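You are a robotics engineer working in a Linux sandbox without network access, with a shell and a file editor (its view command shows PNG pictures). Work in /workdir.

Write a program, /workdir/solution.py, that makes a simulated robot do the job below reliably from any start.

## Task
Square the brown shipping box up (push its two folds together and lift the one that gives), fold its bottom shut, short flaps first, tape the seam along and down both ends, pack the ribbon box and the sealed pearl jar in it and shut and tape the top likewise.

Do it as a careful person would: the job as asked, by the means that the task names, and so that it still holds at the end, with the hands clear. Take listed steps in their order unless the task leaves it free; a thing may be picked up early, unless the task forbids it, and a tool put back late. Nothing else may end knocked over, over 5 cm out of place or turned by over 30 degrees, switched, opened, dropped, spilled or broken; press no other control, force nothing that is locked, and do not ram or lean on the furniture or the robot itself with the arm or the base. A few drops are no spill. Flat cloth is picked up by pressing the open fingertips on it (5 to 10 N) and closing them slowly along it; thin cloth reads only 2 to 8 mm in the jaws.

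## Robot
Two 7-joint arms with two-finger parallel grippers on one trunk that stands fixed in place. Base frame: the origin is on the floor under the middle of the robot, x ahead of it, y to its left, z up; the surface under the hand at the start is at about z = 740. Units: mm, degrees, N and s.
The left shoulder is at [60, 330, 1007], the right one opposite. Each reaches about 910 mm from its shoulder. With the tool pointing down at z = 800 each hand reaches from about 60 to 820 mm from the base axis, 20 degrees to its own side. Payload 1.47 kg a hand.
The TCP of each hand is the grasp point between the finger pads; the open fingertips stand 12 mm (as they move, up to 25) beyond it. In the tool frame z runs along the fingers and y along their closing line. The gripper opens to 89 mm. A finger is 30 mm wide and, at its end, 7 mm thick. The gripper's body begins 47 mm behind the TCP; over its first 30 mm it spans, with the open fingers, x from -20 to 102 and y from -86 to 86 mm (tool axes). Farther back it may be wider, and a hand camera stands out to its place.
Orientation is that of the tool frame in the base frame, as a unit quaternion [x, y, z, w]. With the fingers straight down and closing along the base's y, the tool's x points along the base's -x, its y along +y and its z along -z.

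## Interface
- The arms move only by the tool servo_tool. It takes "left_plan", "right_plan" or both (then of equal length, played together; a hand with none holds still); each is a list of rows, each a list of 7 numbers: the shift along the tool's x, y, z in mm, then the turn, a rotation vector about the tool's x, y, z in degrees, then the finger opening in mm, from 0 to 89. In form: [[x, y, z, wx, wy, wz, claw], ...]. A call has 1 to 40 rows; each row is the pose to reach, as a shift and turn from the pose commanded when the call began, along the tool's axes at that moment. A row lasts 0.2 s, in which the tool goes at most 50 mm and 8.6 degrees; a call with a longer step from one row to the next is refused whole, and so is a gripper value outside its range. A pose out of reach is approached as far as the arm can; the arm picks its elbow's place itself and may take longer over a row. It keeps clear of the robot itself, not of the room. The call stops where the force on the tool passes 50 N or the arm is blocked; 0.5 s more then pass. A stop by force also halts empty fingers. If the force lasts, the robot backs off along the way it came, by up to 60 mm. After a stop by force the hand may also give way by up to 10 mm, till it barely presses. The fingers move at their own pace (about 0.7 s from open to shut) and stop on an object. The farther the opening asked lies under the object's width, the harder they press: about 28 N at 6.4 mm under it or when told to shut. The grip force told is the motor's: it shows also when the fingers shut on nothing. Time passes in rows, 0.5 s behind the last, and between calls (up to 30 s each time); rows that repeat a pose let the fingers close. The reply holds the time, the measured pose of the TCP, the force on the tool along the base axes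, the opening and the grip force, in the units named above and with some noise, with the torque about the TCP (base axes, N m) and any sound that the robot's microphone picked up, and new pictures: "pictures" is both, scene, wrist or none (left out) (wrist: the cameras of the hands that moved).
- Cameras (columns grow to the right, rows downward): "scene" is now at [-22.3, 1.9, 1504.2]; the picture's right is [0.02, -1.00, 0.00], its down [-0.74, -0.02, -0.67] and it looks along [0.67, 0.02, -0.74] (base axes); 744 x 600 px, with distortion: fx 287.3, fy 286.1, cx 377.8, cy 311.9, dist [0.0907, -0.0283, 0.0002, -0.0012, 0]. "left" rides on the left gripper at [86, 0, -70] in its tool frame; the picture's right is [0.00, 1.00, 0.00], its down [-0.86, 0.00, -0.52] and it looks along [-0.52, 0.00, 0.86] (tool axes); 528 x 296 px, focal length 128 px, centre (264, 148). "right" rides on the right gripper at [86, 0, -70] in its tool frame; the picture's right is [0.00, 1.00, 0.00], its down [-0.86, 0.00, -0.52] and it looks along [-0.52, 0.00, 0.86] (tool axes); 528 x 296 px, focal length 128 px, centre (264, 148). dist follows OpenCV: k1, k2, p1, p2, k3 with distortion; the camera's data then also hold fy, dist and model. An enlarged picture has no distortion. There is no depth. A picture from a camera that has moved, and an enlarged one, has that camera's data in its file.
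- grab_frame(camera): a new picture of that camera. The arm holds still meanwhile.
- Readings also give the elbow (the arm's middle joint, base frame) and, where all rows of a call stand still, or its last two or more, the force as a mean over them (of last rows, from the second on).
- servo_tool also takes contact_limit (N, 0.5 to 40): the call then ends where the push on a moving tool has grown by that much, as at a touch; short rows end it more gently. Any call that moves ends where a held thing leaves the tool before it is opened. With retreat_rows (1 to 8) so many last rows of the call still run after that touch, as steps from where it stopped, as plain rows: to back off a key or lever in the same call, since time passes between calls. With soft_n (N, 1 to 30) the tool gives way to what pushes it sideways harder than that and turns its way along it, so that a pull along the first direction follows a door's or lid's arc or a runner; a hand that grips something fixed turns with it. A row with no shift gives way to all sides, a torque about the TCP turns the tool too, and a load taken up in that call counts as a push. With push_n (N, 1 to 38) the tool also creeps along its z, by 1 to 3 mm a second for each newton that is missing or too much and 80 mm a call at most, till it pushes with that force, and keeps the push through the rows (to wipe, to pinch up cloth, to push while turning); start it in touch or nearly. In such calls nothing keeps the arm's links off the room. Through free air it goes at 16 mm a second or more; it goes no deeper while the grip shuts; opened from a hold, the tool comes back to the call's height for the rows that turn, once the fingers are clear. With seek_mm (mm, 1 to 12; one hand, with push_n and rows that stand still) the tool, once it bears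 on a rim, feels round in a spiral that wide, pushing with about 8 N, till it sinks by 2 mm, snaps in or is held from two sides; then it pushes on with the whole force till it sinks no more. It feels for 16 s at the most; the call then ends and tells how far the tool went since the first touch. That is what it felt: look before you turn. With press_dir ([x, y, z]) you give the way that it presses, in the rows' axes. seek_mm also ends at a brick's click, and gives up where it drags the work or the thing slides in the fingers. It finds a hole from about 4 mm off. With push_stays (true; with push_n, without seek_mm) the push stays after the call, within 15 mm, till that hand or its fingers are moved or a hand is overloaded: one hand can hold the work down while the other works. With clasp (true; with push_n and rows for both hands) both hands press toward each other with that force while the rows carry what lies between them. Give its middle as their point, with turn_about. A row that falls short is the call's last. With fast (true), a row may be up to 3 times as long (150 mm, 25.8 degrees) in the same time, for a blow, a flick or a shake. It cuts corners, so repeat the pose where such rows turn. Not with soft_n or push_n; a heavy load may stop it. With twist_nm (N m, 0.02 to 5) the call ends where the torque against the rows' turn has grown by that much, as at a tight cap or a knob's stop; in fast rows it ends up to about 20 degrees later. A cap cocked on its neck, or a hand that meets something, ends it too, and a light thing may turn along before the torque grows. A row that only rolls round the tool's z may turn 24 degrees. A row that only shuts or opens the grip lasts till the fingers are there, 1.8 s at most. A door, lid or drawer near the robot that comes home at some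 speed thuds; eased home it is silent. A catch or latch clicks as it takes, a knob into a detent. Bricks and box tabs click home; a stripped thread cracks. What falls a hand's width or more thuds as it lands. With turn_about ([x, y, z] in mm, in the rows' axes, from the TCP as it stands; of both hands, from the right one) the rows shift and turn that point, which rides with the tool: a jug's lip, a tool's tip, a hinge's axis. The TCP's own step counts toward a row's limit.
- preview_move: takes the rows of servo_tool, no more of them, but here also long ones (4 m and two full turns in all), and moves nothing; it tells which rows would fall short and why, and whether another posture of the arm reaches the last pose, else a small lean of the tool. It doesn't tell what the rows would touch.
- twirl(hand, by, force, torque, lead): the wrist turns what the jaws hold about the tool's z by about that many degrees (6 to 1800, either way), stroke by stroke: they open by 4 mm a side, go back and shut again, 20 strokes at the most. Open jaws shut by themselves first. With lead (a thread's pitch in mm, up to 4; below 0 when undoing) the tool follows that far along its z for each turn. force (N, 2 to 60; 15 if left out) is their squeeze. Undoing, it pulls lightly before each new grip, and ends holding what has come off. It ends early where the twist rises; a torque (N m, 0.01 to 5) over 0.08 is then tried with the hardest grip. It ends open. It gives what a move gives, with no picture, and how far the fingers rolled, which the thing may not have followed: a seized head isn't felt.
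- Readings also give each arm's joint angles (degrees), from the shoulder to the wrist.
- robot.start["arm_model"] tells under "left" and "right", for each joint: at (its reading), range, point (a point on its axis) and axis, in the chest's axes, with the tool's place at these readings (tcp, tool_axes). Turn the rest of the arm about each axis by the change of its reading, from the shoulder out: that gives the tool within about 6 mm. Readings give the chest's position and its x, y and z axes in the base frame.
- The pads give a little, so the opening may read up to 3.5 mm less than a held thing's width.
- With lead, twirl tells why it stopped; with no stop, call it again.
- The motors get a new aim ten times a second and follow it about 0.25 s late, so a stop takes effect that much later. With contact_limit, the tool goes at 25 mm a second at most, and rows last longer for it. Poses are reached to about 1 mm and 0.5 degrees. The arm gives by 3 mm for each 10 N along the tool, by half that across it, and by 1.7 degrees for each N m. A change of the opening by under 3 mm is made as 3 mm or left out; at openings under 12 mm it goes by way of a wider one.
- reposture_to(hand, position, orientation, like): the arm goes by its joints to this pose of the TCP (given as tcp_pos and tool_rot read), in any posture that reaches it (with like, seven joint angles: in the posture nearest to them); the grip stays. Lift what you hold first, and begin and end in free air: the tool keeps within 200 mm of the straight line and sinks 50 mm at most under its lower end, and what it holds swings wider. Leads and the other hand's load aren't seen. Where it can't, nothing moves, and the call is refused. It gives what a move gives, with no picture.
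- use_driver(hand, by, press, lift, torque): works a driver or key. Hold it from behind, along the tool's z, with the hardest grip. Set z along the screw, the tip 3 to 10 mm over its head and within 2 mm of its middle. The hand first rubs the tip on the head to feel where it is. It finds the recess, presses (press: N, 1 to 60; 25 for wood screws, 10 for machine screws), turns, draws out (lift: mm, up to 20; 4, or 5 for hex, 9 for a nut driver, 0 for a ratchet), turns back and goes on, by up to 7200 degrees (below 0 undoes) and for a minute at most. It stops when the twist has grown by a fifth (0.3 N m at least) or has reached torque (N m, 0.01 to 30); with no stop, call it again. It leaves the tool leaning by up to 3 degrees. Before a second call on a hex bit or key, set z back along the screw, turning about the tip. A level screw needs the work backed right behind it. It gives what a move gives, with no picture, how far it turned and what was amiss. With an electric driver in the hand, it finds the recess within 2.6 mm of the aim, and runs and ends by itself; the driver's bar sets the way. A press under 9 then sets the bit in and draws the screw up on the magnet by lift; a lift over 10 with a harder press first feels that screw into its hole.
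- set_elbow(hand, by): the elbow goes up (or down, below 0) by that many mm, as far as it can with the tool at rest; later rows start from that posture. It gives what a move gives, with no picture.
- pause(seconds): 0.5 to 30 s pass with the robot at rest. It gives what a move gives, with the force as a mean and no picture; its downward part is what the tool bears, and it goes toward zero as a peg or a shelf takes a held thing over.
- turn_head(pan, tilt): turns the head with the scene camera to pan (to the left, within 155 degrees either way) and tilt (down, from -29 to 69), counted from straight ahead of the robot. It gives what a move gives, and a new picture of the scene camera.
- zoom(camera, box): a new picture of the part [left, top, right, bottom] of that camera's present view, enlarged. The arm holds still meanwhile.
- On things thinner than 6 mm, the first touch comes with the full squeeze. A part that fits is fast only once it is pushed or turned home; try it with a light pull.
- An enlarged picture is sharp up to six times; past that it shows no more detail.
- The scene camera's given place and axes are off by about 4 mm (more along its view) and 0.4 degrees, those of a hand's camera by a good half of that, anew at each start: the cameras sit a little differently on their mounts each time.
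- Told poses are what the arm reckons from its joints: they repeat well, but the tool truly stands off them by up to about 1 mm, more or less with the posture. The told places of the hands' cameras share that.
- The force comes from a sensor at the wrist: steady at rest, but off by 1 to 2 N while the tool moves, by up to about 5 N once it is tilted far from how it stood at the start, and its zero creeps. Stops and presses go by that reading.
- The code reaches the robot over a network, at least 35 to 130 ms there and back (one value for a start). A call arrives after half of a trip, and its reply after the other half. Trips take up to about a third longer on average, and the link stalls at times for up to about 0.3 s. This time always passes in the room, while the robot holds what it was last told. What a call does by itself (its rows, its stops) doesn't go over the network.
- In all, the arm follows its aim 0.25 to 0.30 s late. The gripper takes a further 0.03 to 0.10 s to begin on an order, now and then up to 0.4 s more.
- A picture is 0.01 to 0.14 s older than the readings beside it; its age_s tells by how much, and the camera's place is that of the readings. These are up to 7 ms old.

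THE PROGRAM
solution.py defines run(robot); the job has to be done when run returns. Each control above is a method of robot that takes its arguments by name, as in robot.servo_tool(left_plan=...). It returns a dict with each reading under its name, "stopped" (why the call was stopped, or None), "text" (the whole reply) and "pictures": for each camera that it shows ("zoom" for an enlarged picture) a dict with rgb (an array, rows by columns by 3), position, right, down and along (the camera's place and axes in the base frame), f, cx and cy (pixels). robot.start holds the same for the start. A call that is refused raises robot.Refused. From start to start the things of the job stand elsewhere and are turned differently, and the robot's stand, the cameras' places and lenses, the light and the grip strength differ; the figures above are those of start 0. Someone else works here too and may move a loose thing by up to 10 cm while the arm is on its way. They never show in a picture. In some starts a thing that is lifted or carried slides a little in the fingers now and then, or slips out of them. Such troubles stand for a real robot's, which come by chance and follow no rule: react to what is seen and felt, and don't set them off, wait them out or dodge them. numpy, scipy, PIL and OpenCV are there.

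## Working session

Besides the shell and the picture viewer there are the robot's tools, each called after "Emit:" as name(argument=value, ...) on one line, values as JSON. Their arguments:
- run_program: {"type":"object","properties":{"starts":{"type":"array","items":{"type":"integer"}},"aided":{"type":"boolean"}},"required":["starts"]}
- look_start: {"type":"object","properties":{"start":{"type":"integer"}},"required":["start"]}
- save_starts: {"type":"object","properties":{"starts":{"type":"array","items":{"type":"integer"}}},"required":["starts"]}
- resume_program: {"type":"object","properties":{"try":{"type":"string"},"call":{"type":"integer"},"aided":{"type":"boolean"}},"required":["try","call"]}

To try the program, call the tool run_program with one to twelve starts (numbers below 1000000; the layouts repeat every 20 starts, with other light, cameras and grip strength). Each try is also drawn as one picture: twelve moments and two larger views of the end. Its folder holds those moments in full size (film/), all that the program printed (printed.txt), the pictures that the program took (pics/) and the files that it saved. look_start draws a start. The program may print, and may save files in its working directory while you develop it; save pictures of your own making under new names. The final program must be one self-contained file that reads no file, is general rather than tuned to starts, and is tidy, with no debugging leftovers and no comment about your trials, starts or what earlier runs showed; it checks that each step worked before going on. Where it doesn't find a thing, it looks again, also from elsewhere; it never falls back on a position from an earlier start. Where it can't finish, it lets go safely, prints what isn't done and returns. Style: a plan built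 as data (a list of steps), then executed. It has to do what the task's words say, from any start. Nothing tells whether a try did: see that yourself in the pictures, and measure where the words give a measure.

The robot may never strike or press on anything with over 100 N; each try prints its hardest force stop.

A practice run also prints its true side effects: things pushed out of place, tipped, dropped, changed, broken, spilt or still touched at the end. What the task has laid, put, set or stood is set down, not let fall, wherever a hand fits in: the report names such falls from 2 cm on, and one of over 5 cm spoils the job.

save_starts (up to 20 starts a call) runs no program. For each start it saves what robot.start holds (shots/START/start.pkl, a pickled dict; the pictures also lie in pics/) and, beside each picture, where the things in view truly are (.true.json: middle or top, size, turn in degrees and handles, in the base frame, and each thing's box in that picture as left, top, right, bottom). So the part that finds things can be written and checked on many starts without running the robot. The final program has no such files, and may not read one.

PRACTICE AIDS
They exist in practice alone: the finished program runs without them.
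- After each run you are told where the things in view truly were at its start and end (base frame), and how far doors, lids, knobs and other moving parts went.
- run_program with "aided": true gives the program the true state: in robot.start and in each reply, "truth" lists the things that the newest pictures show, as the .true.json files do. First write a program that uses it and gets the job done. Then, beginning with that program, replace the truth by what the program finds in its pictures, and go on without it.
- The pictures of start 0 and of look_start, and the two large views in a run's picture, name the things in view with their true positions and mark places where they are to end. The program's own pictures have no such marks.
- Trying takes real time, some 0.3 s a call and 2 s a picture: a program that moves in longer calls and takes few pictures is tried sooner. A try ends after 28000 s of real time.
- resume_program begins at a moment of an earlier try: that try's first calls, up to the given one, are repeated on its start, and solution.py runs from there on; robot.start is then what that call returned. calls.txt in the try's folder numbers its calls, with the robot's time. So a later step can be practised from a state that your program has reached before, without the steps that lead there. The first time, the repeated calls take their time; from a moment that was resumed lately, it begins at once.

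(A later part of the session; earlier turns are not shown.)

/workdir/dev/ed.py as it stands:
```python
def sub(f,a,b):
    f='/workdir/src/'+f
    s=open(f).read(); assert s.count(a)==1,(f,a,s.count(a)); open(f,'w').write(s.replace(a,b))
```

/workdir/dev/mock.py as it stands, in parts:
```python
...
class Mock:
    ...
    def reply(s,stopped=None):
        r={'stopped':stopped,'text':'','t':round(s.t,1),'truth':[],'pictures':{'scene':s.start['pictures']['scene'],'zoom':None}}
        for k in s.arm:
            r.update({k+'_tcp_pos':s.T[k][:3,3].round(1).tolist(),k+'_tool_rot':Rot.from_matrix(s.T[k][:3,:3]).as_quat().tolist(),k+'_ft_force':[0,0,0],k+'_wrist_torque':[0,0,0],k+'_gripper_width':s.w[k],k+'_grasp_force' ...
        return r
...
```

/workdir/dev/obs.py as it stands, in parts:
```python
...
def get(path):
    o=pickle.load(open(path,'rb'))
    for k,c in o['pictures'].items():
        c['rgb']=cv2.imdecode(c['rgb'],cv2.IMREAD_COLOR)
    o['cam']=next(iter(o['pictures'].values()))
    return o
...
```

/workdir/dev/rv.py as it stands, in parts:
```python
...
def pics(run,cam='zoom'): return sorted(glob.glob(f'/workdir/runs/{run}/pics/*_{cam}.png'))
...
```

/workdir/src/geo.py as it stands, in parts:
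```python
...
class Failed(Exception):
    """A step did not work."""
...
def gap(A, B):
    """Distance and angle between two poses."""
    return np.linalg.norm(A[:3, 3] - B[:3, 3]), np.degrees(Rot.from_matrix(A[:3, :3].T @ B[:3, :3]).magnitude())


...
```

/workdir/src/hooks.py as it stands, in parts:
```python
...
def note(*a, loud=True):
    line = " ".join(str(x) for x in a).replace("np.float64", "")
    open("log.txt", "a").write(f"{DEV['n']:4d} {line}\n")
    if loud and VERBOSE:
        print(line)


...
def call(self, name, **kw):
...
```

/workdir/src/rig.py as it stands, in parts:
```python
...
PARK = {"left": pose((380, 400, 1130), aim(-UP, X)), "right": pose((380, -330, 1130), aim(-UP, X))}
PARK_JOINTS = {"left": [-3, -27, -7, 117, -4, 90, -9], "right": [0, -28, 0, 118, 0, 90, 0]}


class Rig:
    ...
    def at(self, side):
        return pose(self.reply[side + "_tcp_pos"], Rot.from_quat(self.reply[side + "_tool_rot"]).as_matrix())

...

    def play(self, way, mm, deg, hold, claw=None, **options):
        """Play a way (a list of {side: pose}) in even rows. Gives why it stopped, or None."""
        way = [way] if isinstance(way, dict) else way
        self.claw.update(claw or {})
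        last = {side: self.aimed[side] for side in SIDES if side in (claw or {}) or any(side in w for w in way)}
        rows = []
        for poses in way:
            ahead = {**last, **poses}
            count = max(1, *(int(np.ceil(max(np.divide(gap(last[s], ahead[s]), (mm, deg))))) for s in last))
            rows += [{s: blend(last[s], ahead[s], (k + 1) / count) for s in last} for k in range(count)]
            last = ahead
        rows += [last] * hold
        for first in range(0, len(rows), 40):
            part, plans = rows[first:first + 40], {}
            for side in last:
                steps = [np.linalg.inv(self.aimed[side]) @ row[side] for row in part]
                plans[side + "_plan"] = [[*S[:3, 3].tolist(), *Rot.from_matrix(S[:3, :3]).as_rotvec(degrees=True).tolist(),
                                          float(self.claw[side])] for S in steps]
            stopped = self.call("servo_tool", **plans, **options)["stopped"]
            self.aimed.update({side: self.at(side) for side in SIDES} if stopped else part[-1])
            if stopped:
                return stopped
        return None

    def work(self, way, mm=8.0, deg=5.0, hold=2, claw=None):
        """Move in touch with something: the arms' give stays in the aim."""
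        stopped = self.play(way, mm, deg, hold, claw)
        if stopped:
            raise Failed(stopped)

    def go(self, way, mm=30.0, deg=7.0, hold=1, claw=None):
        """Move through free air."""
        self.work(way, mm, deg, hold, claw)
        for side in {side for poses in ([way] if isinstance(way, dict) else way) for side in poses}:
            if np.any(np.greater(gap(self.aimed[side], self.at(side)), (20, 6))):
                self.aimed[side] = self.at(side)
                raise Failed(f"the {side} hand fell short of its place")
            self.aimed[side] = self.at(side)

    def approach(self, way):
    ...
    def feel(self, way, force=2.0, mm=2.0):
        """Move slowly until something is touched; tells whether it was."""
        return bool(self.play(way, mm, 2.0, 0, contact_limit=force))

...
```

```bash
cd /workdir && cat src/hooks.py; cat dev/lg.sh dev/py dev/ed.py dev/rv.py; cat src/x1.py src/exp.sh
```

```text
# ================================================================ DEV HOOKS
import pickle, traceback
STEPS, TRIES, VERBOSE = 99, 1, False
DEV = {"n": 0, "truth": {}, "rig": None, "log": []}


def note(*a, loud=True):
    line = " ".join(str(x) for x in a).replace("np.float64", "")
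    open("log.txt", "a").write(f"{DEV['n']:4d} {line}\n")
    if loud and VERBOSE:
        print(line)


def r1(v):
    return np.round(np.asarray(v, float), 1).tolist()


_call = Rig.call
def call(self, name, **kw):
    r = _call(self, name, **kw); DEV["n"] += 1; DEV["rig"] = self
    if r.get("pictures") and r.get("truth"):
        DEV["truth"] = {t["name"].replace("brown shipping box", "box"): t for t in r["truth"]}
    where = [f.name + ":" + str(f.lineno) for f in traceback.extract_stack()[:-1] if "solution" in f.filename and f.name not in ("play", "work", "go", "run", "feel", "call", "wrapped")][-2:]
    heard = "".join(l for l in r["text"].splitlines() if l.startswith("heard"))
    if name == "servo_tool":
        note("   ", where[-1] if where else "", *(f"{s[0]}{np.round(self.at(s)[:3, 3]).astype(int).tolist()} F{r1(self.force(s))} w{self.width(s):.1f}" for s in SIDES if s + "_plan" in kw or np.abs(self.force(s)).max() > 5),
             "J4=%d" % r["left_joint angles"][3] if r["left_joint angles"][3] > 172 else "", r["stopped"] or "", heard, loud=False)
    else:
        note("   ", name, kw.get("camera", ""), where, heard, loud=False)
    return r
Rig.call = call


def true_box():
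    T = DEV["truth"]
    def mid(side):
        for k, f in ((f"box {side} wall", "centre"), (f"box {side} bottom flap", "pivot"), (f"box {side} top flap", "pivot")):
            if k in T:
                return vec(*T[k][f])
        return vec(*T["box"]["centre"]) if side == "front" and "box" in T else None
    L, R, F, K = (mid(s) for s in ("left", "right", "front", "back"))
    c = (L + R) / 2 if L is not None and R is not None else (F + K) / 2 if F is not None and K is not None else None
    flaps = " ".join("".join(w[0] for w in k.split()[1:]) + f"={t['now']:.0f}" for k, t in sorted(T.items()) if k.startswith("box") and "now" in t and abs(t["now"]) > 3 and k not in ("box back wall", "box right wall"))
    return None if c is None else r1(c), T.get("box inside", {}).get("yaw"), flaps


def truth_of(name):
    T = DEV["truth"]
    if name == "flat box" and "box inside" in T:
        t = T["box inside"]; u = vec(*cs(t["yaw"]), 0); O = vec(*t["top"][:2], 740) + 55 * np.cross(UP, u)
        return spot(*(O + 70 * u), t["yaw"] + 90)
    t = T.get({"tape gun": "red tape gun", "pearl jar": "sealed pearl jar"}.get(name, name))
    return t and (spot(*t["centre"][:2], 769, t["yaw"]) @ pose((142, -50.5, 0)) if name == "tape gun" else spot(*t["centre"][:2], 740, t["yaw"]))


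_find = find
def find(view, name, where):
    T, G = _find(view, name, where), truth_of(name)
    note("  find", name, None if T is None else (r1(T[:2, 3]), round(yaw_of(T))), "" if T is None or G is None else ("err", r1((T - G)[:2, 3]), round((yaw_of(T) - yaw_of(G) + 90) % 180 - 90, 1)), loud=False)
    return T


_find_box = find_box
def find_box(view, guess, stance, sealed, flaps):
    r = _find_box(view, guess, stance, sealed, flaps)
    note("  box", stance, r and (round(r[0]), r1(r[1][:2, 3]), round(yaw_of(r[1]), 1), round(r[2], 1), np.round(r[3]).tolist()), "true", *true_box(), loud=False)
    return r


_check = Gun.check_grip
def check_grip(self):
    try:
        _check(self)
    finally:
        note("  slip", r1(self.slip), "seen", r1(self.seen), "grip", self.rig.reply["left_grasp_force"], self.width)
Gun.check_grip = check_grip


_layout = Bench.layout
def layout(self, without, inertia):
    r = _layout(self, without, inertia)
    note("  layout", self.edge, self.foot, without, r and ((r1(r[0][-1][:2, 3]), round(yaw_of(r[0][-1]))) if r[0] else "stay", r[1:]))
    return r
Bench.layout = layout


def pack_bench(b):
    d = dict(b.__dict__); v = d["view"]
    d["view"] = dict(camera=v.camera, f=v.f, centre=v.centre, shape=v.shape)
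    return d


def unpack_bench(d):
    b = Bench.__new__(Bench); b.__dict__.update(d)
    if d:
        b.view = View.__new__(View); b.view.__dict__.update(d["view"])
    return b


_tc = tape_contrast
def tape_contrast(view, B, top):
    r = _tc(view, B, top); note("  tape contrast", round(float(r), 2)); return r


def state(job):
    return {k: v for k, v in job.__dict__.items() if k not in ("rig", "eyes", "bench", "put_down")}, job.bench and pack_bench(job.bench), {k: v for k, v in job.eyes.__dict__.items() if k != "rig"}


RESUME = None
_run = run
def run(robot):
    global ATTEMPTS
    ATTEMPTS = TRIES
    first, saved = 0, None
    if RESUME:
        first, DEV["n"], saved = pickle.loads(__import__("zlib").decompress(__import__("base64").b64decode(RESUME)))
    def wrap(k, title, step):
        def wrapped(job, *a):
            if saved and k == first and job.bench is None:
                job.__dict__.update(saved[0]); job.bench = unpack_bench(saved[1] or {}); job.eyes.__dict__.update(saved[2])
                job.rig.claw = {s: float(np.clip(job.rig.width(s), 0, 89)) * (job.rig.reply[s + "_grasp_force"] < 10) for s in SIDES}
            s = state(job); s[2]["head"] = s[2]["head"] and {**s[2]["head"], "rgb": np.zeros(s[2]["head"]["rgb"].shape, np.uint8)}
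            pickle.dump((k, DEV["n"], s), open(f"state_{k:02d}_{DEV['n']:03d}.pkl", "wb"))
            note(f"== {k} {title} t={job.rig.reply['t']:.0f}")
            try:
                step(job, *a)
            except Failed as e:
                note("!! FAILED", e, [(f.name, f.lineno) for f in traceback.extract_tb(e.__traceback__)][1:]); raise
        return wrapped
    PLAN[:] = [(title, wrap(k, title, step), *a) for k, (title, step, *a) in enumerate(PLAN)][first:STEPS]
    try:
        _run(robot)
    except Exception as e:
        print("CRASH", repr(e)[:200], [(f.name, f.lineno) for f in traceback.extract_tb(e.__traceback__)][1:])
#!/bin/bash
# lg.sh RUN_startN [from to]: summary of log, or all lines with call numbers in range
f=/workdir/runs/$1/log.txt
if [ -z "$2" ]; then grep -v "^ *[0-9]* \{5\}\|  find " $f | cut -c1-200; else awk -v a=$2 -v b=$3 '$1>=a && $1<=b' $f | sed 's/stopped in row \([0-9]*\) ([a-z]* hand): the force on the tool changed.*got/TOUCH/; s/, /,/g; s/  */ /g' | cut -c1-190; fi
#!/bin/bash
PYTHONPATH=$PYTHONPATH:/workdir/dev exec python3 "$@"
def sub(f,a,b):
    f='/workdir/src/'+f
    s=open(f).read(); assert s.count(a)==1,(f,a,s.count(a)); open(f,'w').write(s.replace(a,b))
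"""Load a run's pictures as Views."""
import sys, glob, json, pickle, cv2, numpy as np
sys.path.insert(0,'/workdir/dev')
from obs import src, save, draw, crop
ns=src('geo.py','rig.py','eyes.py','acts.py','bench.py','job.py'); globals().update({k:v for k,v in ns.items() if not k.startswith('__')})
def state(run,k=-1):
    return pickle.load(open(sorted(glob.glob(f'/workdir/runs/{run}/state_*.pkl'))[k],'rb'))[2]
def pics(run,cam='zoom'): return sorted(glob.glob(f'/workdir/runs/{run}/pics/*_{cam}.png'))
def load(f,st):
    p=json.load(open(f[:-4]+'.json')); p['rgb']=cv2.imread(f)[...,::-1].copy()
    cam='scene' if 'zoom' in f or 'scene' in f else f.split('_')[-1][:-4]
    return p['rgb'],View(p,st[2]['mount'] if cam=='scene' else np.eye(4),st[2]['tables'].get(cam))
def at_call(run,n):
    """Path of the picture taken at call n (or the last before)."""
    L=[l for l in open(f'/workdir/runs/{run}/log.txt') if ' zoom scene' in l or ' grab_frame' in l or ' zoom left' in l or ' zoom right' in l]
    P=[p for p in sorted(glob.glob(f'/workdir/runs/{run}/pics/*.png')) if not p.endswith('_scene.png') and not p.split('/')[-1].startswith('000_')]
    assert len(L)==len(P),(len(L),len(P))
    return [p for l,p in zip(L,P) if int(l.split()[0])<=n][-1]
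def show(rig, tag):
    r = rig.reply
    print(tag, np.round(r["left_tcp_pos"]).tolist(), np.round(r["left_joint angles"]).tolist(), "elbow", np.round(r["left_elbow"]).tolist(), "| R", np.round(r["right_joint angles"]).tolist(), np.round(r["right_elbow"]).tolist())

def run(robot):
    rig = Rig(robot); rig.claw = dict.fromkeys(SIDES, 0)
    show(rig, "start")
    way, hold_at = 1, vec(-15, 0, 15)
    wrists = unit(UP - way * X)
    def clasp(half):
        axes = {side: aim(-sign * Y * cs(30)[0] - wrists * cs(30)[1], X + way * UP) for side, sign in SIDES.items()}
        return {side: placed(R, (0, np.sign(R[:, 1] @ wrists) * TIP[1], TIP[2]), hold_at + SIDES[side] * half * Y) for side, R in axes.items()}
    goal = within(spot(415, 81, 740 + 104 + 140, 0), clasp(135))
    A = dict(rig.aimed)
    for k in (0.25, 0.5, 0.75, 1):
        rig.play({s: blend(A[s], goal[s], k) for s in SIDES}, 30, 7, 0); show(rig, k)
    r = robot.set_elbow(hand="left", by=100); rig.reply = r; show(rig, "set"); print(r["text"][:300])
    rig.play(within(spot(415, 81, 740 + 104 + 40, 0), clasp(120)), 30, 7, 1); show(rig, "down")
#!/bin/bash
# exp.sh file.py : final code + experiment's own run()
cd /workdir/src; cat geo.py rig.py eyes.py acts.py bench.py job.py "$1" > /workdir/solution.py; python3 -m py_compile /workdir/solution.py && echo ok
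```

```bash
cd /workdir && ls runs | tail -30; ls runs/049_start17 | head -30; head -c 1500 runs/049_start17/calls.txt; cat runs/050*/printed.txt | head -20
```

```text
046_start4
047_start1
047_start11
047_start12
047_start2
047_start3
047_start5
047_start6
047_start8
048_start1
048_start10
048_start12
048_start13
048_start14
048_start15
048_start6
048_start7
048_start8
048_start9
049_start16
049_start17
049_start18
049_start19
049_start21
049_start22
049_start23
049_start25
049_start31
049_start35
050_start35
calls.txt
film
film.png
log.txt
pics
printed.txt
solution.py
state_00_000.pkl
state_01_011.pkl
state_02_037.pkl
state_02_041.pkl
state_02_045.pkl
1 1.0 s servo_tool
2 4.4 s reposture_to
3 7.9 s reposture_to
4 9.1 s turn_head
5 9.2 s zoom
6 13.1 s servo_tool
7 13.2 s zoom
8 16.1 s servo_tool
9 16.2 s zoom
10 17.5 s servo_tool
11 20.5 s servo_tool
12 20.6 s zoom
13 24.9 s servo_tool
14 24.9 s zoom
15 26.7 s servo_tool
16 29.2 s servo_tool
17 31.5 s servo_tool
18 35.1 s servo_tool
19 36.7 s servo_tool
20 38.5 s servo_tool
21 41.8 s servo_tool
22 41.9 s zoom
23 42.5 s zoom
24 45.7 s servo_tool
25 45.8 s zoom
26 47.6 s servo_tool
27 51.2 s servo_tool
28 54.3 s servo_tool
29 57.3 s servo_tool
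30 61.9 s servo_tool
31 69.7 s servo_tool
32 76.6 s servo_tool
33 79.6 s servo_tool
34 81.4 s servo_tool
35 83.0 s servo_tool
36 86.7 s servo_tool
37 86.7 s zoom
38 87.2 s zoom
39 91.0 s servo_tool
40 92.0 s servo_tool
41 95.2 s servo_tool
42 95.3 s zoom
43 99.6 s servo_tool
44 100.6 s servo_tool
45 103.8 s servo_tool
46 103.9 s zoom
47 108.3 s servo_tool
48 109.4 s servo_tool
49 112.4 s servo_tool
start [380.0, 401.0, 1130.0] [12.0, -29.0, -17.0, 116.0, -8.0, 92.0, -3.0] elbow [-34.0, 365.0, 1287.0] | R [-0.0, -29.0, 0.0, 117.0, 0.0, 92.0, 0.0] [-36.0, -330.0, 1289.0]
0.25 [384.0, 359.0, 1098.0] [16.0, -39.0, -23.0, 130.0, 1.0, 79.0, -9.0] elbow [-75.0, 390.0, 1265.0] | R [5.0, -38.0, -2.0, 132.0, 13.0, 76.0, -5.0] [-77.0, -344.0, 1271.0]
0.5 [387.0, 320.0, 1067.0] [20.0, -48.0, -29.0, 144.0, 11.0, 64.0, -19.0] elbow [-106.0, 418.0, 1238.0] | R [12.0, -44.0, -5.0, 147.0, 28.0, 58.0, -15.0] [-102.0, -371.0, 1253.0]
0.75 [390.0, 279.0, 1035.0] [28.0, -54.0, -40.0, 156.0, 21.0, 50.0, -35.0] elbow [-113.0, 460.0, 1211.0] | R [28.0, -44.0, -11.0, 159.0, 51.0, 36.0, -36.0] [-83.0, -419.0, 1253.0]
1 [394.0, 239.0, 1003.0] [42.0, -60.0, -59.0, 164.0, 30.0, 38.0, -56.0] elbow [-87.0, 525.0, 1177.0] | R [54.0, -36.0, -28.0, 159.0, 97.0, 27.0, -87.0] [3.0, -452.0, 1272.0]
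set [394.0, 239.0, 1004.0] [11.0, -36.0, -30.0, 160.0, 63.0, 62.0, -80.0] elbow [-66.0, 381.0, 1272.0] | R [54.0, -36.0, -28.0, 159.0, 96.0, 26.0, -87.0] [3.0, -452.0, 1272.0]
t: 142.6
left_tcp_pos: [393.8, 239.4, 1003.6]
left_tool_rot: [0.8, -0.192, 0.328, 0.463]
left_ft_force: [-0.3, -0.1, 0.8]
left_wrist_torque: [0.1, 0.03, 0.03]
left_gripper_width: 0.0
left_grasp_force: 23.0
left_joint angles: [10.9, -35.5, -30.0, 159.9, 62.8, 61.7, -79.7]
left_elbow: [-66.0, 381.0, 1
down [393.0, 224.0, 903.0] [19.0, -16.0, -37.0, 162.0, 78.0, 62.0, -104.0] elbow [31.0, 373.0, 1300.0] | R [57.0, -14.0, -35.0, 159.0, 118.0, 44.0, -114.0] [71.0, -369.0, 1302.0]
```

```bash
cd /workdir && cat dev/mock.py | head -120; cat dev/m4.py | head -60
```

```text
"""Kinematic stand-in for the robot: follows rows by min-norm IK and records postures."""
import numpy as np, pickle
from scipy.spatial.transform import Rotation as Rot
def segdist(a,b,c,d):
    P=a+np.linspace(0,1,8)[:,None]*(b-a); Q=c+np.linspace(0,1,8)[:,None]*(d-c)
    return np.linalg.norm(P[:,None]-Q[None],axis=2).min()
class Mock:
    class Refused(Exception): pass
    def __init__(s, ns, n=0):
        s.ns=ns; s.start=pickle.load(open(f'/workdir/shots/{n}/start.pkl','rb'))
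        s.arm={k:ns['Arm'](s.start,k) for k in ('left','right')}
        s.q={k:np.array(s.start[k+'_joint angles'],float) for k in s.arm}
        s.w={k:88.8 for k in s.arm}; s.T={k:s.arm[k].chain(s.q[k])[0] for k in s.arm}
        s.reset(); s.t=0
    def reset(s): s.hist={k:[] for k in s.arm}; s.near=1e9; s.fail=[]
    def note(s):
        P={}
        for k in s.arm:
            T,p,a=s.arm[k].chain(s.q[k]); P[k]=[p[0],p[2],p[3],p[4],p[6],T[:3,3]-80*T[:3,2]]
            s.hist[k].append(np.r_[s.q[k],p[3],p[4],p[6]])
        s.near=min(s.near,*[segdist(a,b,c,d) for a,b in zip(P['left'][2:],P['left'][3:]) for c,d in zip(P['right'][2:],P['right'][3:])])
    def report(s,tag):
        print(f'== {tag}: arms {s.near:.0f}', s.fail[:2] or '')
        for k in s.arm:
            H=np.array(s.hist[k])
            if len(H) and np.ptp(H[:,:7],axis=0).max()>1:
                print('  ',k[0],' '.join(f'{a:.0f}..{b:.0f}' for a,b in zip(H[:,:7].min(0),H[:,:7].max(0))),f'| elbow z>{H[:,9].min():.0f} |y|<{np.abs(H[:,8]).max():.0f} wrist |y|<{np.abs(H[:,[11,14]]).max():.0f} z>{min(H[:,12].min(),H[:,15].min()):.0f} x {H[:,10].min():.0f}..{H[:,10].max():.0f}')
        s.reset()
    def reply(s,stopped=None):
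        r={'stopped':stopped,'text':'','t':round(s.t,1),'truth':[],'pictures':{'scene':s.start['pictures']['scene'],'zoom':None}}
        for k in s.arm:
            r.update({k+'_tcp_pos':s.T[k][:3,3].round(1).tolist(),k+'_tool_rot':Rot.from_matrix(s.T[k][:3,:3]).as_quat().tolist(),k+'_ft_force':[0,0,0],k+'_wrist_torque':[0,0,0],k+'_gripper_width':s.w[k],k+'_grasp_force':0,k+'_joint angles':s.q[k].tolist(),k+'_elbow':s.arm[k].chain(s.q[k])[1][3].tolist()})
        return r
    def servo_tool(s,left_plan=None,right_plan=None,**kw):
        plans={k:p for k,p in (('left',left_plan),('right',right_plan)) if p}
        T0=dict(s.T); n=len(next(iter(plans.values())))
        if 'contact_limit' in kw: n=max(1,int(n*.7))
        for i in range(n):
            for k,p in plans.items():
                T=T0[k]@s.ns['pose'](p[i][:3],Rot.from_rotvec(p[i][3:6],degrees=True).as_matrix())
                q=s.arm[k].solve(T,s.q[k],60)
                if q is None: s.fail.append((k,T[:3,3].round().tolist()))
                else: s.q[k]=q
                s.T[k]=T; s.w[k]=p[i][6]
            s.note(); s.t+=.2
        return s.reply('the force on the tool changed' if 'contact_limit' in kw else None)
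    def reposture_to(s,hand,position,orientation,like=None):
        T=s.ns['pose'](position,Rot.from_quat(orientation).as_matrix())
        q=s.arm[hand].solve(T,like if like is not None else s.q[hand],200)
        if q is None: s.fail.append((hand,'repost'))
        else: s.q[hand]=q
        s.T[hand]=T; s.note(); return s.reply()
    def __getattr__(s,name):
        return lambda **kw: s.reply()
def load(*files):
    ns={}
    for f in files: exec(compile(open('/workdir/dev/'+f).read(),f,'exec'),ns)
    return ns
from m3 import *
def fold2(rig,B,top,far):
    sg={far:1,('left' if far=='right' else 'right'):-1}
    def hands(angle):
        tilt, radius = np.interp(angle, (100, 160), (16, 3)), np.interp(angle, (0, 75, 165), (48, 38, 44))
        return {side: B @ on_flap(leaning(-sign * X, tilt, sign * X), vec(sign * LONG / 2, 0, top - 6), -sign * X, angle, radius, 1) for side, sign in sg.items()}
    near=[s for s in sg if sg[s]<0][0]; k=SIDES[near]
    between = {near: pose((400, B[1, 3] +k* 220, 1110), aim(-UP, -k*Y))}
    rig.approach([between, {side: shifted(T, 70 * UP) for side, T in hands(-20).items()}])
    crease(rig, hands, -20, 171, 55)
if __name__=='__main__':
  S=lambda x,y,w: spot(x,y,740,w)
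  for B,top in ((S(445,60,0),128),(S(445,120,0),128),(S(445,140,0),195),(S(400,140,-1),195),(S(365,60,-10),128),(S(365,94,-11),128),(S(364,120,-10),128),(S(360,136,-10),128),(S(365,94,0),128),(S(365,140,0),128)):
    for far in ('left','right'):
        m,rig=fresh(); fake(rig); tr(fold2,rig,B,top,far); 
        if far=='left': m.hist={k:[] for k in m.hist}
        else: m.hist['right']=[]
        m.fail=[f for f in m.fail][:1]
        m.report(f'{B[0,3]:.0f} {B[1,3]:.0f} {yaw_of(B):.0f} {top} far={far}')
  print({k:(a.lo.round().tolist(),a.hi.round().tolist()) for k,a in m.arm.items()})
```

```bash
cd /workdir && cat > /tmp/e.py <<'EOF'
from ed import sub
sub('rig.py', '''    def play(self, way, mm, deg, hold, claw=None, **options):
        """Play a way (a list of {side: pose}) in even rows. Gives why it stopped, or None."""
        way = [way] if isinstance(way, dict) else way
        self.claw.update(claw or {})
''', '''    def rows(self, way, mm, deg, hold, claw=None):
        """Cut a way, which is one {side: pose} or a list of them, into even steps."""
        way = [way] if isinstance(way, dict) else way
        self.claw.update(claw or {})
''')
sub('rig.py', '''        rows += [last] * hold
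        for first in range(0, len(rows), 40):
            part, plans = rows[first:first + 40], {}
            for side in last:
''', '''        return rows + [last] * hold

    def play(self, rows, **options):
        """Gives why the rows were stopped, or None."""
        for first in range(0, len(rows), 40):
            part, plans = rows[first:first + 40], {}
            for side in rows[0]:
''')
sub('rig.py', '''        stopped = self.play(way, mm, deg, hold, claw)
        if stopped:
            raise Failed(stopped)
''', '''        if stopped := self.play(self.rows(way, mm, deg, hold, claw)):
            raise Failed(stopped)
''')
sub('rig.py', '''        """Move through free air."""
        self.work(way, mm, deg, hold, claw)
        for side in {side for poses in ([way] if isinstance(way, dict) else way) for side in poses}:
            if np.any(np.greater(gap(self.aimed[side], self.at(side)), (20, 6))):
                self.aimed[side] = self.at(side)
                raise Failed(f"the {side} hand fell short of its place")
            self.aimed[side] = self.at(side)
''', '''        """Move through free air. The left arm goes in short calls, and raises its elbow when that swings out toward the wall."""
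        rows = self.rows(way, mm, deg, hold, claw)
        for part in np.array_split(rows, 1 + len(rows) // 6 * ("left" in rows[0])):
            if stopped := self.play(part):
                raise Failed(stopped)
            if "left" in rows[0] and self.reply["left_elbow"][1] > ELBOW_OUT:
                self.call("set_elbow", hand="left", by=100)
        for side in rows[0]:
            short = np.any(np.greater(gap(self.aimed[side], self.at(side)), (20, 6)))
            self.aimed[side] = self.at(side)
            if short:
                raise Failed(f"the {side} hand fell short of its place")
''')
sub('rig.py', 'return bool(self.play(way, mm, 2.0, 0, contact_limit=force))', 'return bool(self.play(self.rows(way, mm, 2.0, 0), contact_limit=force))')
sub('rig.py', '''PARK_JOINTS = {"left": [-3, -27, -7, 117, -4, 90, -9], "right": [0, -28, 0, 118, 0, 90, 0]}
''', '''PARK_JOINTS = {"left": [-3, -27, -7, 117, -4, 90, -9], "right": [0, -28, 0, 118, 0, 90, 0]}
ELBOW_OUT = 435.0
''')
sub('hooks.py', '''"J4=%d" % r["left_joint angles"][3] if r["left_joint angles"][3] > 172 else "",''', '''"J4=%d" % r["left_joint angles"][3] if r["left_joint angles"][3] > 172 else "", "E=%d" % r["left_elbow"][1] if r["left_elbow"][1] > 400 else "",''')
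sub('hooks.py', '''note("   ", name, kw.get("camera", ""), where, heard, loud=False)''', '''note("   ", name, kw.get("camera", ""), where, heard, ("E=%d" % r["left_elbow"][1], r["left_joint angles"], r["stopped"]) if name == "set_elbow" else "", loud=False)''')
EOF
dev/py /tmp/e.py; grep -n "\.play(" src/*.py; cat dev/m1.py | head -50; ls runs/049_start18/pics | head -20
```

```text
src/rig.py:73:        if stopped := self.play(self.rows(way, mm, deg, hold, claw)):
src/rig.py:80:            if stopped := self.play(part):
src/rig.py:97:        return bool(self.play(self.rows(way, mm, 2.0, 0), contact_limit=force))
src/x1.py:16:        rig.play({s: blend(A[s], goal[s], k) for s in SIDES}, 30, 7, 0); show(rig, k)
src/x1.py:18:    rig.play(within(spot(415, 81, 740 + 104 + 40, 0), clasp(120)), 30, 7, 1); show(rig, "down")
import sys; sys.path.insert(0,'/workdir/dev')
from mock import *
from obs import src
old=load('base.py','kin.py')
ns=src('geo.py','rig.py','eyes.py','acts.py','bench.py','job.py'); globals().update(ns)
def fresh():
    m=Mock(old); rig=Rig(m)
    for s in SIDES: rig.reposture(s)
    m.reset(); return m,rig
if __name__=='__main__':
    m,rig=fresh(); print({k:(a.lo.round().tolist(),a.hi.round().tolist()) for k,a in m.arm.items()})
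    for (x,y,yaw),goal in (((374,-47,-12),(445,60,0)),((377,17,-12),(445,80,0)),((358,27,-5),(400,80,-1.4)),((430,29,-2),(445,60,0)),((486,45,7),(445,100,0))):
        m,rig=fresh()
        try: roll(rig,spot(x,y,740,yaw),104,spot(*goal[:2],740,goal[2]),131,1,vec(-15,0,15))
        except Failed as e: pass
        m.report(str((x,y,yaw)))
000_left.json
000_left.png
000_right.json
000_right.png
000_scene.json
000_scene.png
005_scene.json
005_scene.png
006_zoom.json
006_zoom.png
008_zoom.json
008_zoom.png
011_zoom.json
011_zoom.png
014_zoom.json
014_zoom.png
015_zoom.json
015_zoom.png
018_right.json
018_right.png
```

```bash
cd /workdir && cat > /tmp/t.py <<'EOF'
from rv import *
import os
# how much of each run's first wide view is clipped, and where
out=[]
for run in sorted(os.listdir('runs')):
    if not run[:3] in ('047','048','049'): continue
    P=pics(run)
    if len(P)<4: continue
    im=cv2.imread(P[0])[...,::-1]
    m=(im[...,0]>=250)
    print(run, im.shape, 'R>=250: %.3f'%m.mean(), 'G there', np.percentile(im[...,1][m],[5,50,95]) if m.any() else '', 'B', np.percentile(im[...,2][m],[5,50,95]) if m.any() else '', 'G>=250 %.3f'%(im[...,1]>=250).mean(), 'B>=250 %.3f'%(im[...,2]>=250).mean())
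    if m.mean()>0.002:
        v=im.copy(); v[m]=(255,0,255); out.append(cv2.resize(np.hstack([im,v]),None,fx=.5,fy=.5,interpolation=cv2.INTER_AREA))
print(len(out))
out=out[:8]
while len(out)%2: out.append(out[0]*0)
cv2.imwrite('pics/t.png',np.vstack([np.hstack(out[i:i+2]) for i in range(0,len(out),2)])[...,::-1])
EOF
dev/py /tmp/t.py
```

```text
047_start1 (603, 744, 3) R>=250: 0.000 G there [246. 255. 255.] B [238. 255. 255.] G>=250 0.001 B>=250 0.002
047_start11 (603, 744, 3) R>=250: 0.003 G there [243. 251. 255.] B [229. 241. 255.] G>=250 0.002 B>=250 0.001
047_start12 (603, 744, 3) R>=250: 0.001 G there [246. 254. 255.] B [226.8 238.  255. ] G>=250 0.001 B>=250 0.000
047_start2 (603, 744, 3) R>=250: 0.000 G there [234.6 245.  255. ] B [204.  220.  237.4] G>=250 0.000 B>=250 0.000
047_start3 (603, 744, 3) R>=250: 0.000 G there  B  G>=250 0.000 B>=250 0.000
047_start5 (603, 744, 3) R>=250: 0.082 G there [238. 242. 253.] B [210. 215. 244.] G>=250 0.007 B>=250 0.003
047_start6 (603, 744, 3) R>=250: 0.000 G there  B  G>=250 0.000 B>=250 0.000
047_start8 (603, 744, 3) R>=250: 0.000 G there  B  G>=250 0.000 B>=250 0.000
048_start1 (603, 744, 3) R>=250: 0.000 G there [249.95 255.   255.  ] B [248.95 255.   255.  ] G>=250 0.001 B>=250 0.002
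048_start10 (603, 744, 3) R>=250: 0.000 G there [253.2 255.  255. ] B [248.4 252.  254.7] G>=250 0.000 B>=250 0.000
048_start12 (603, 744, 3) R>=250: 0.001 G there [245.2 255.  255. ] B [227. 241. 255.] G>=250 0.001 B>=250 0.000
048_start13 (603, 744, 3) R>=250: 0.001 G there [244.5 254.  255. ] B [225.5 241.  255. ] G>=250 0.001 B>=250 0.000
048_start14 (603, 744, 3) R>=250: 0.002 G there [231. 236. 241.] B [221.05 231.   236.  ] G>=250 0.000 B>=250 0.000
048_start15 (603, 744, 3) R>=250: 0.006 G there [249. 255. 255.] B [233. 248. 255.] G>=250 0.008 B>=250 0.003
048_start6 (603, 744, 3) R>=250: 0.000 G there  B  G>=250 0.000 B>=250 0.000
048_start7 (603, 744, 3) R>=250: 0.000 G there [232.4 235.  236.8] B [197.8 201.  210.4] G>=250 0.000 B>=250 0.000
048_start8 (603, 744, 3) R>=250: 0.000 G there  B  G>=250 0.000 B>=250 0.000
048_start9 (603, 744, 3) R>=250: 0.017 G there [242. 246. 255.] B [223. 228. 255.] G>=250 0.006 B>=250 0.006
049_start16 (603, 744, 3) R>=250: 0.001 G there [240. 248. 255.] B [209.  227.  239.4] G>=250 0.000 B>=250 0.000
049_start17 (603, 744, 3) R>=250: 0.002 G there [241. 249. 255.] B [228. 240. 255.] G>=250 0.001 B>=250 0.001
049_start18 (603, 744, 3) R>=250: 0.069 G there [239. 245. 255.] B [204. 211. 255.] G>=250 0.023 B>=250 0.009
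049_start19 (603, 744, 3) R>=250: 0.114 G there [252. 255. 255.] B [223. 231. 255.] G>=250 0.132 B>=250 0.020
049_start21 (603, 744, 3) R>=250: 0.000 G there [245.05 245.5  245.95] B [234. 234. 234.] G>=250 0.000 B>=250 0.000
049_start22 (603, 744, 3) R>=250: 0.001 G there [246. 255. 255.] B [228. 245. 255.] G>=250 0.001 B>=250 0.001
049_start23 (603, 744, 3) R>=250: 0.000 G there  B  G>=250 0.000 B>=250 0.000
049_start25 (603, 744, 3) R>=250: 0.001 G there [232.55 244.   249.  ] B [198.55 229.   240.45] G>=250 0.000 B>=250 0.000
049_start31 (603, 744, 3) R>=250: 0.000 G there [242.4 246.  255. ] B [221.  225.  245.8] G>=250 0.000 B>=250 0.000
049_start35 (603, 744, 3) R>=250: 0.000 G there [243. 251. 255.] B [232. 240. 255.] G>=250 0.000 B>=250 0.000
8
```

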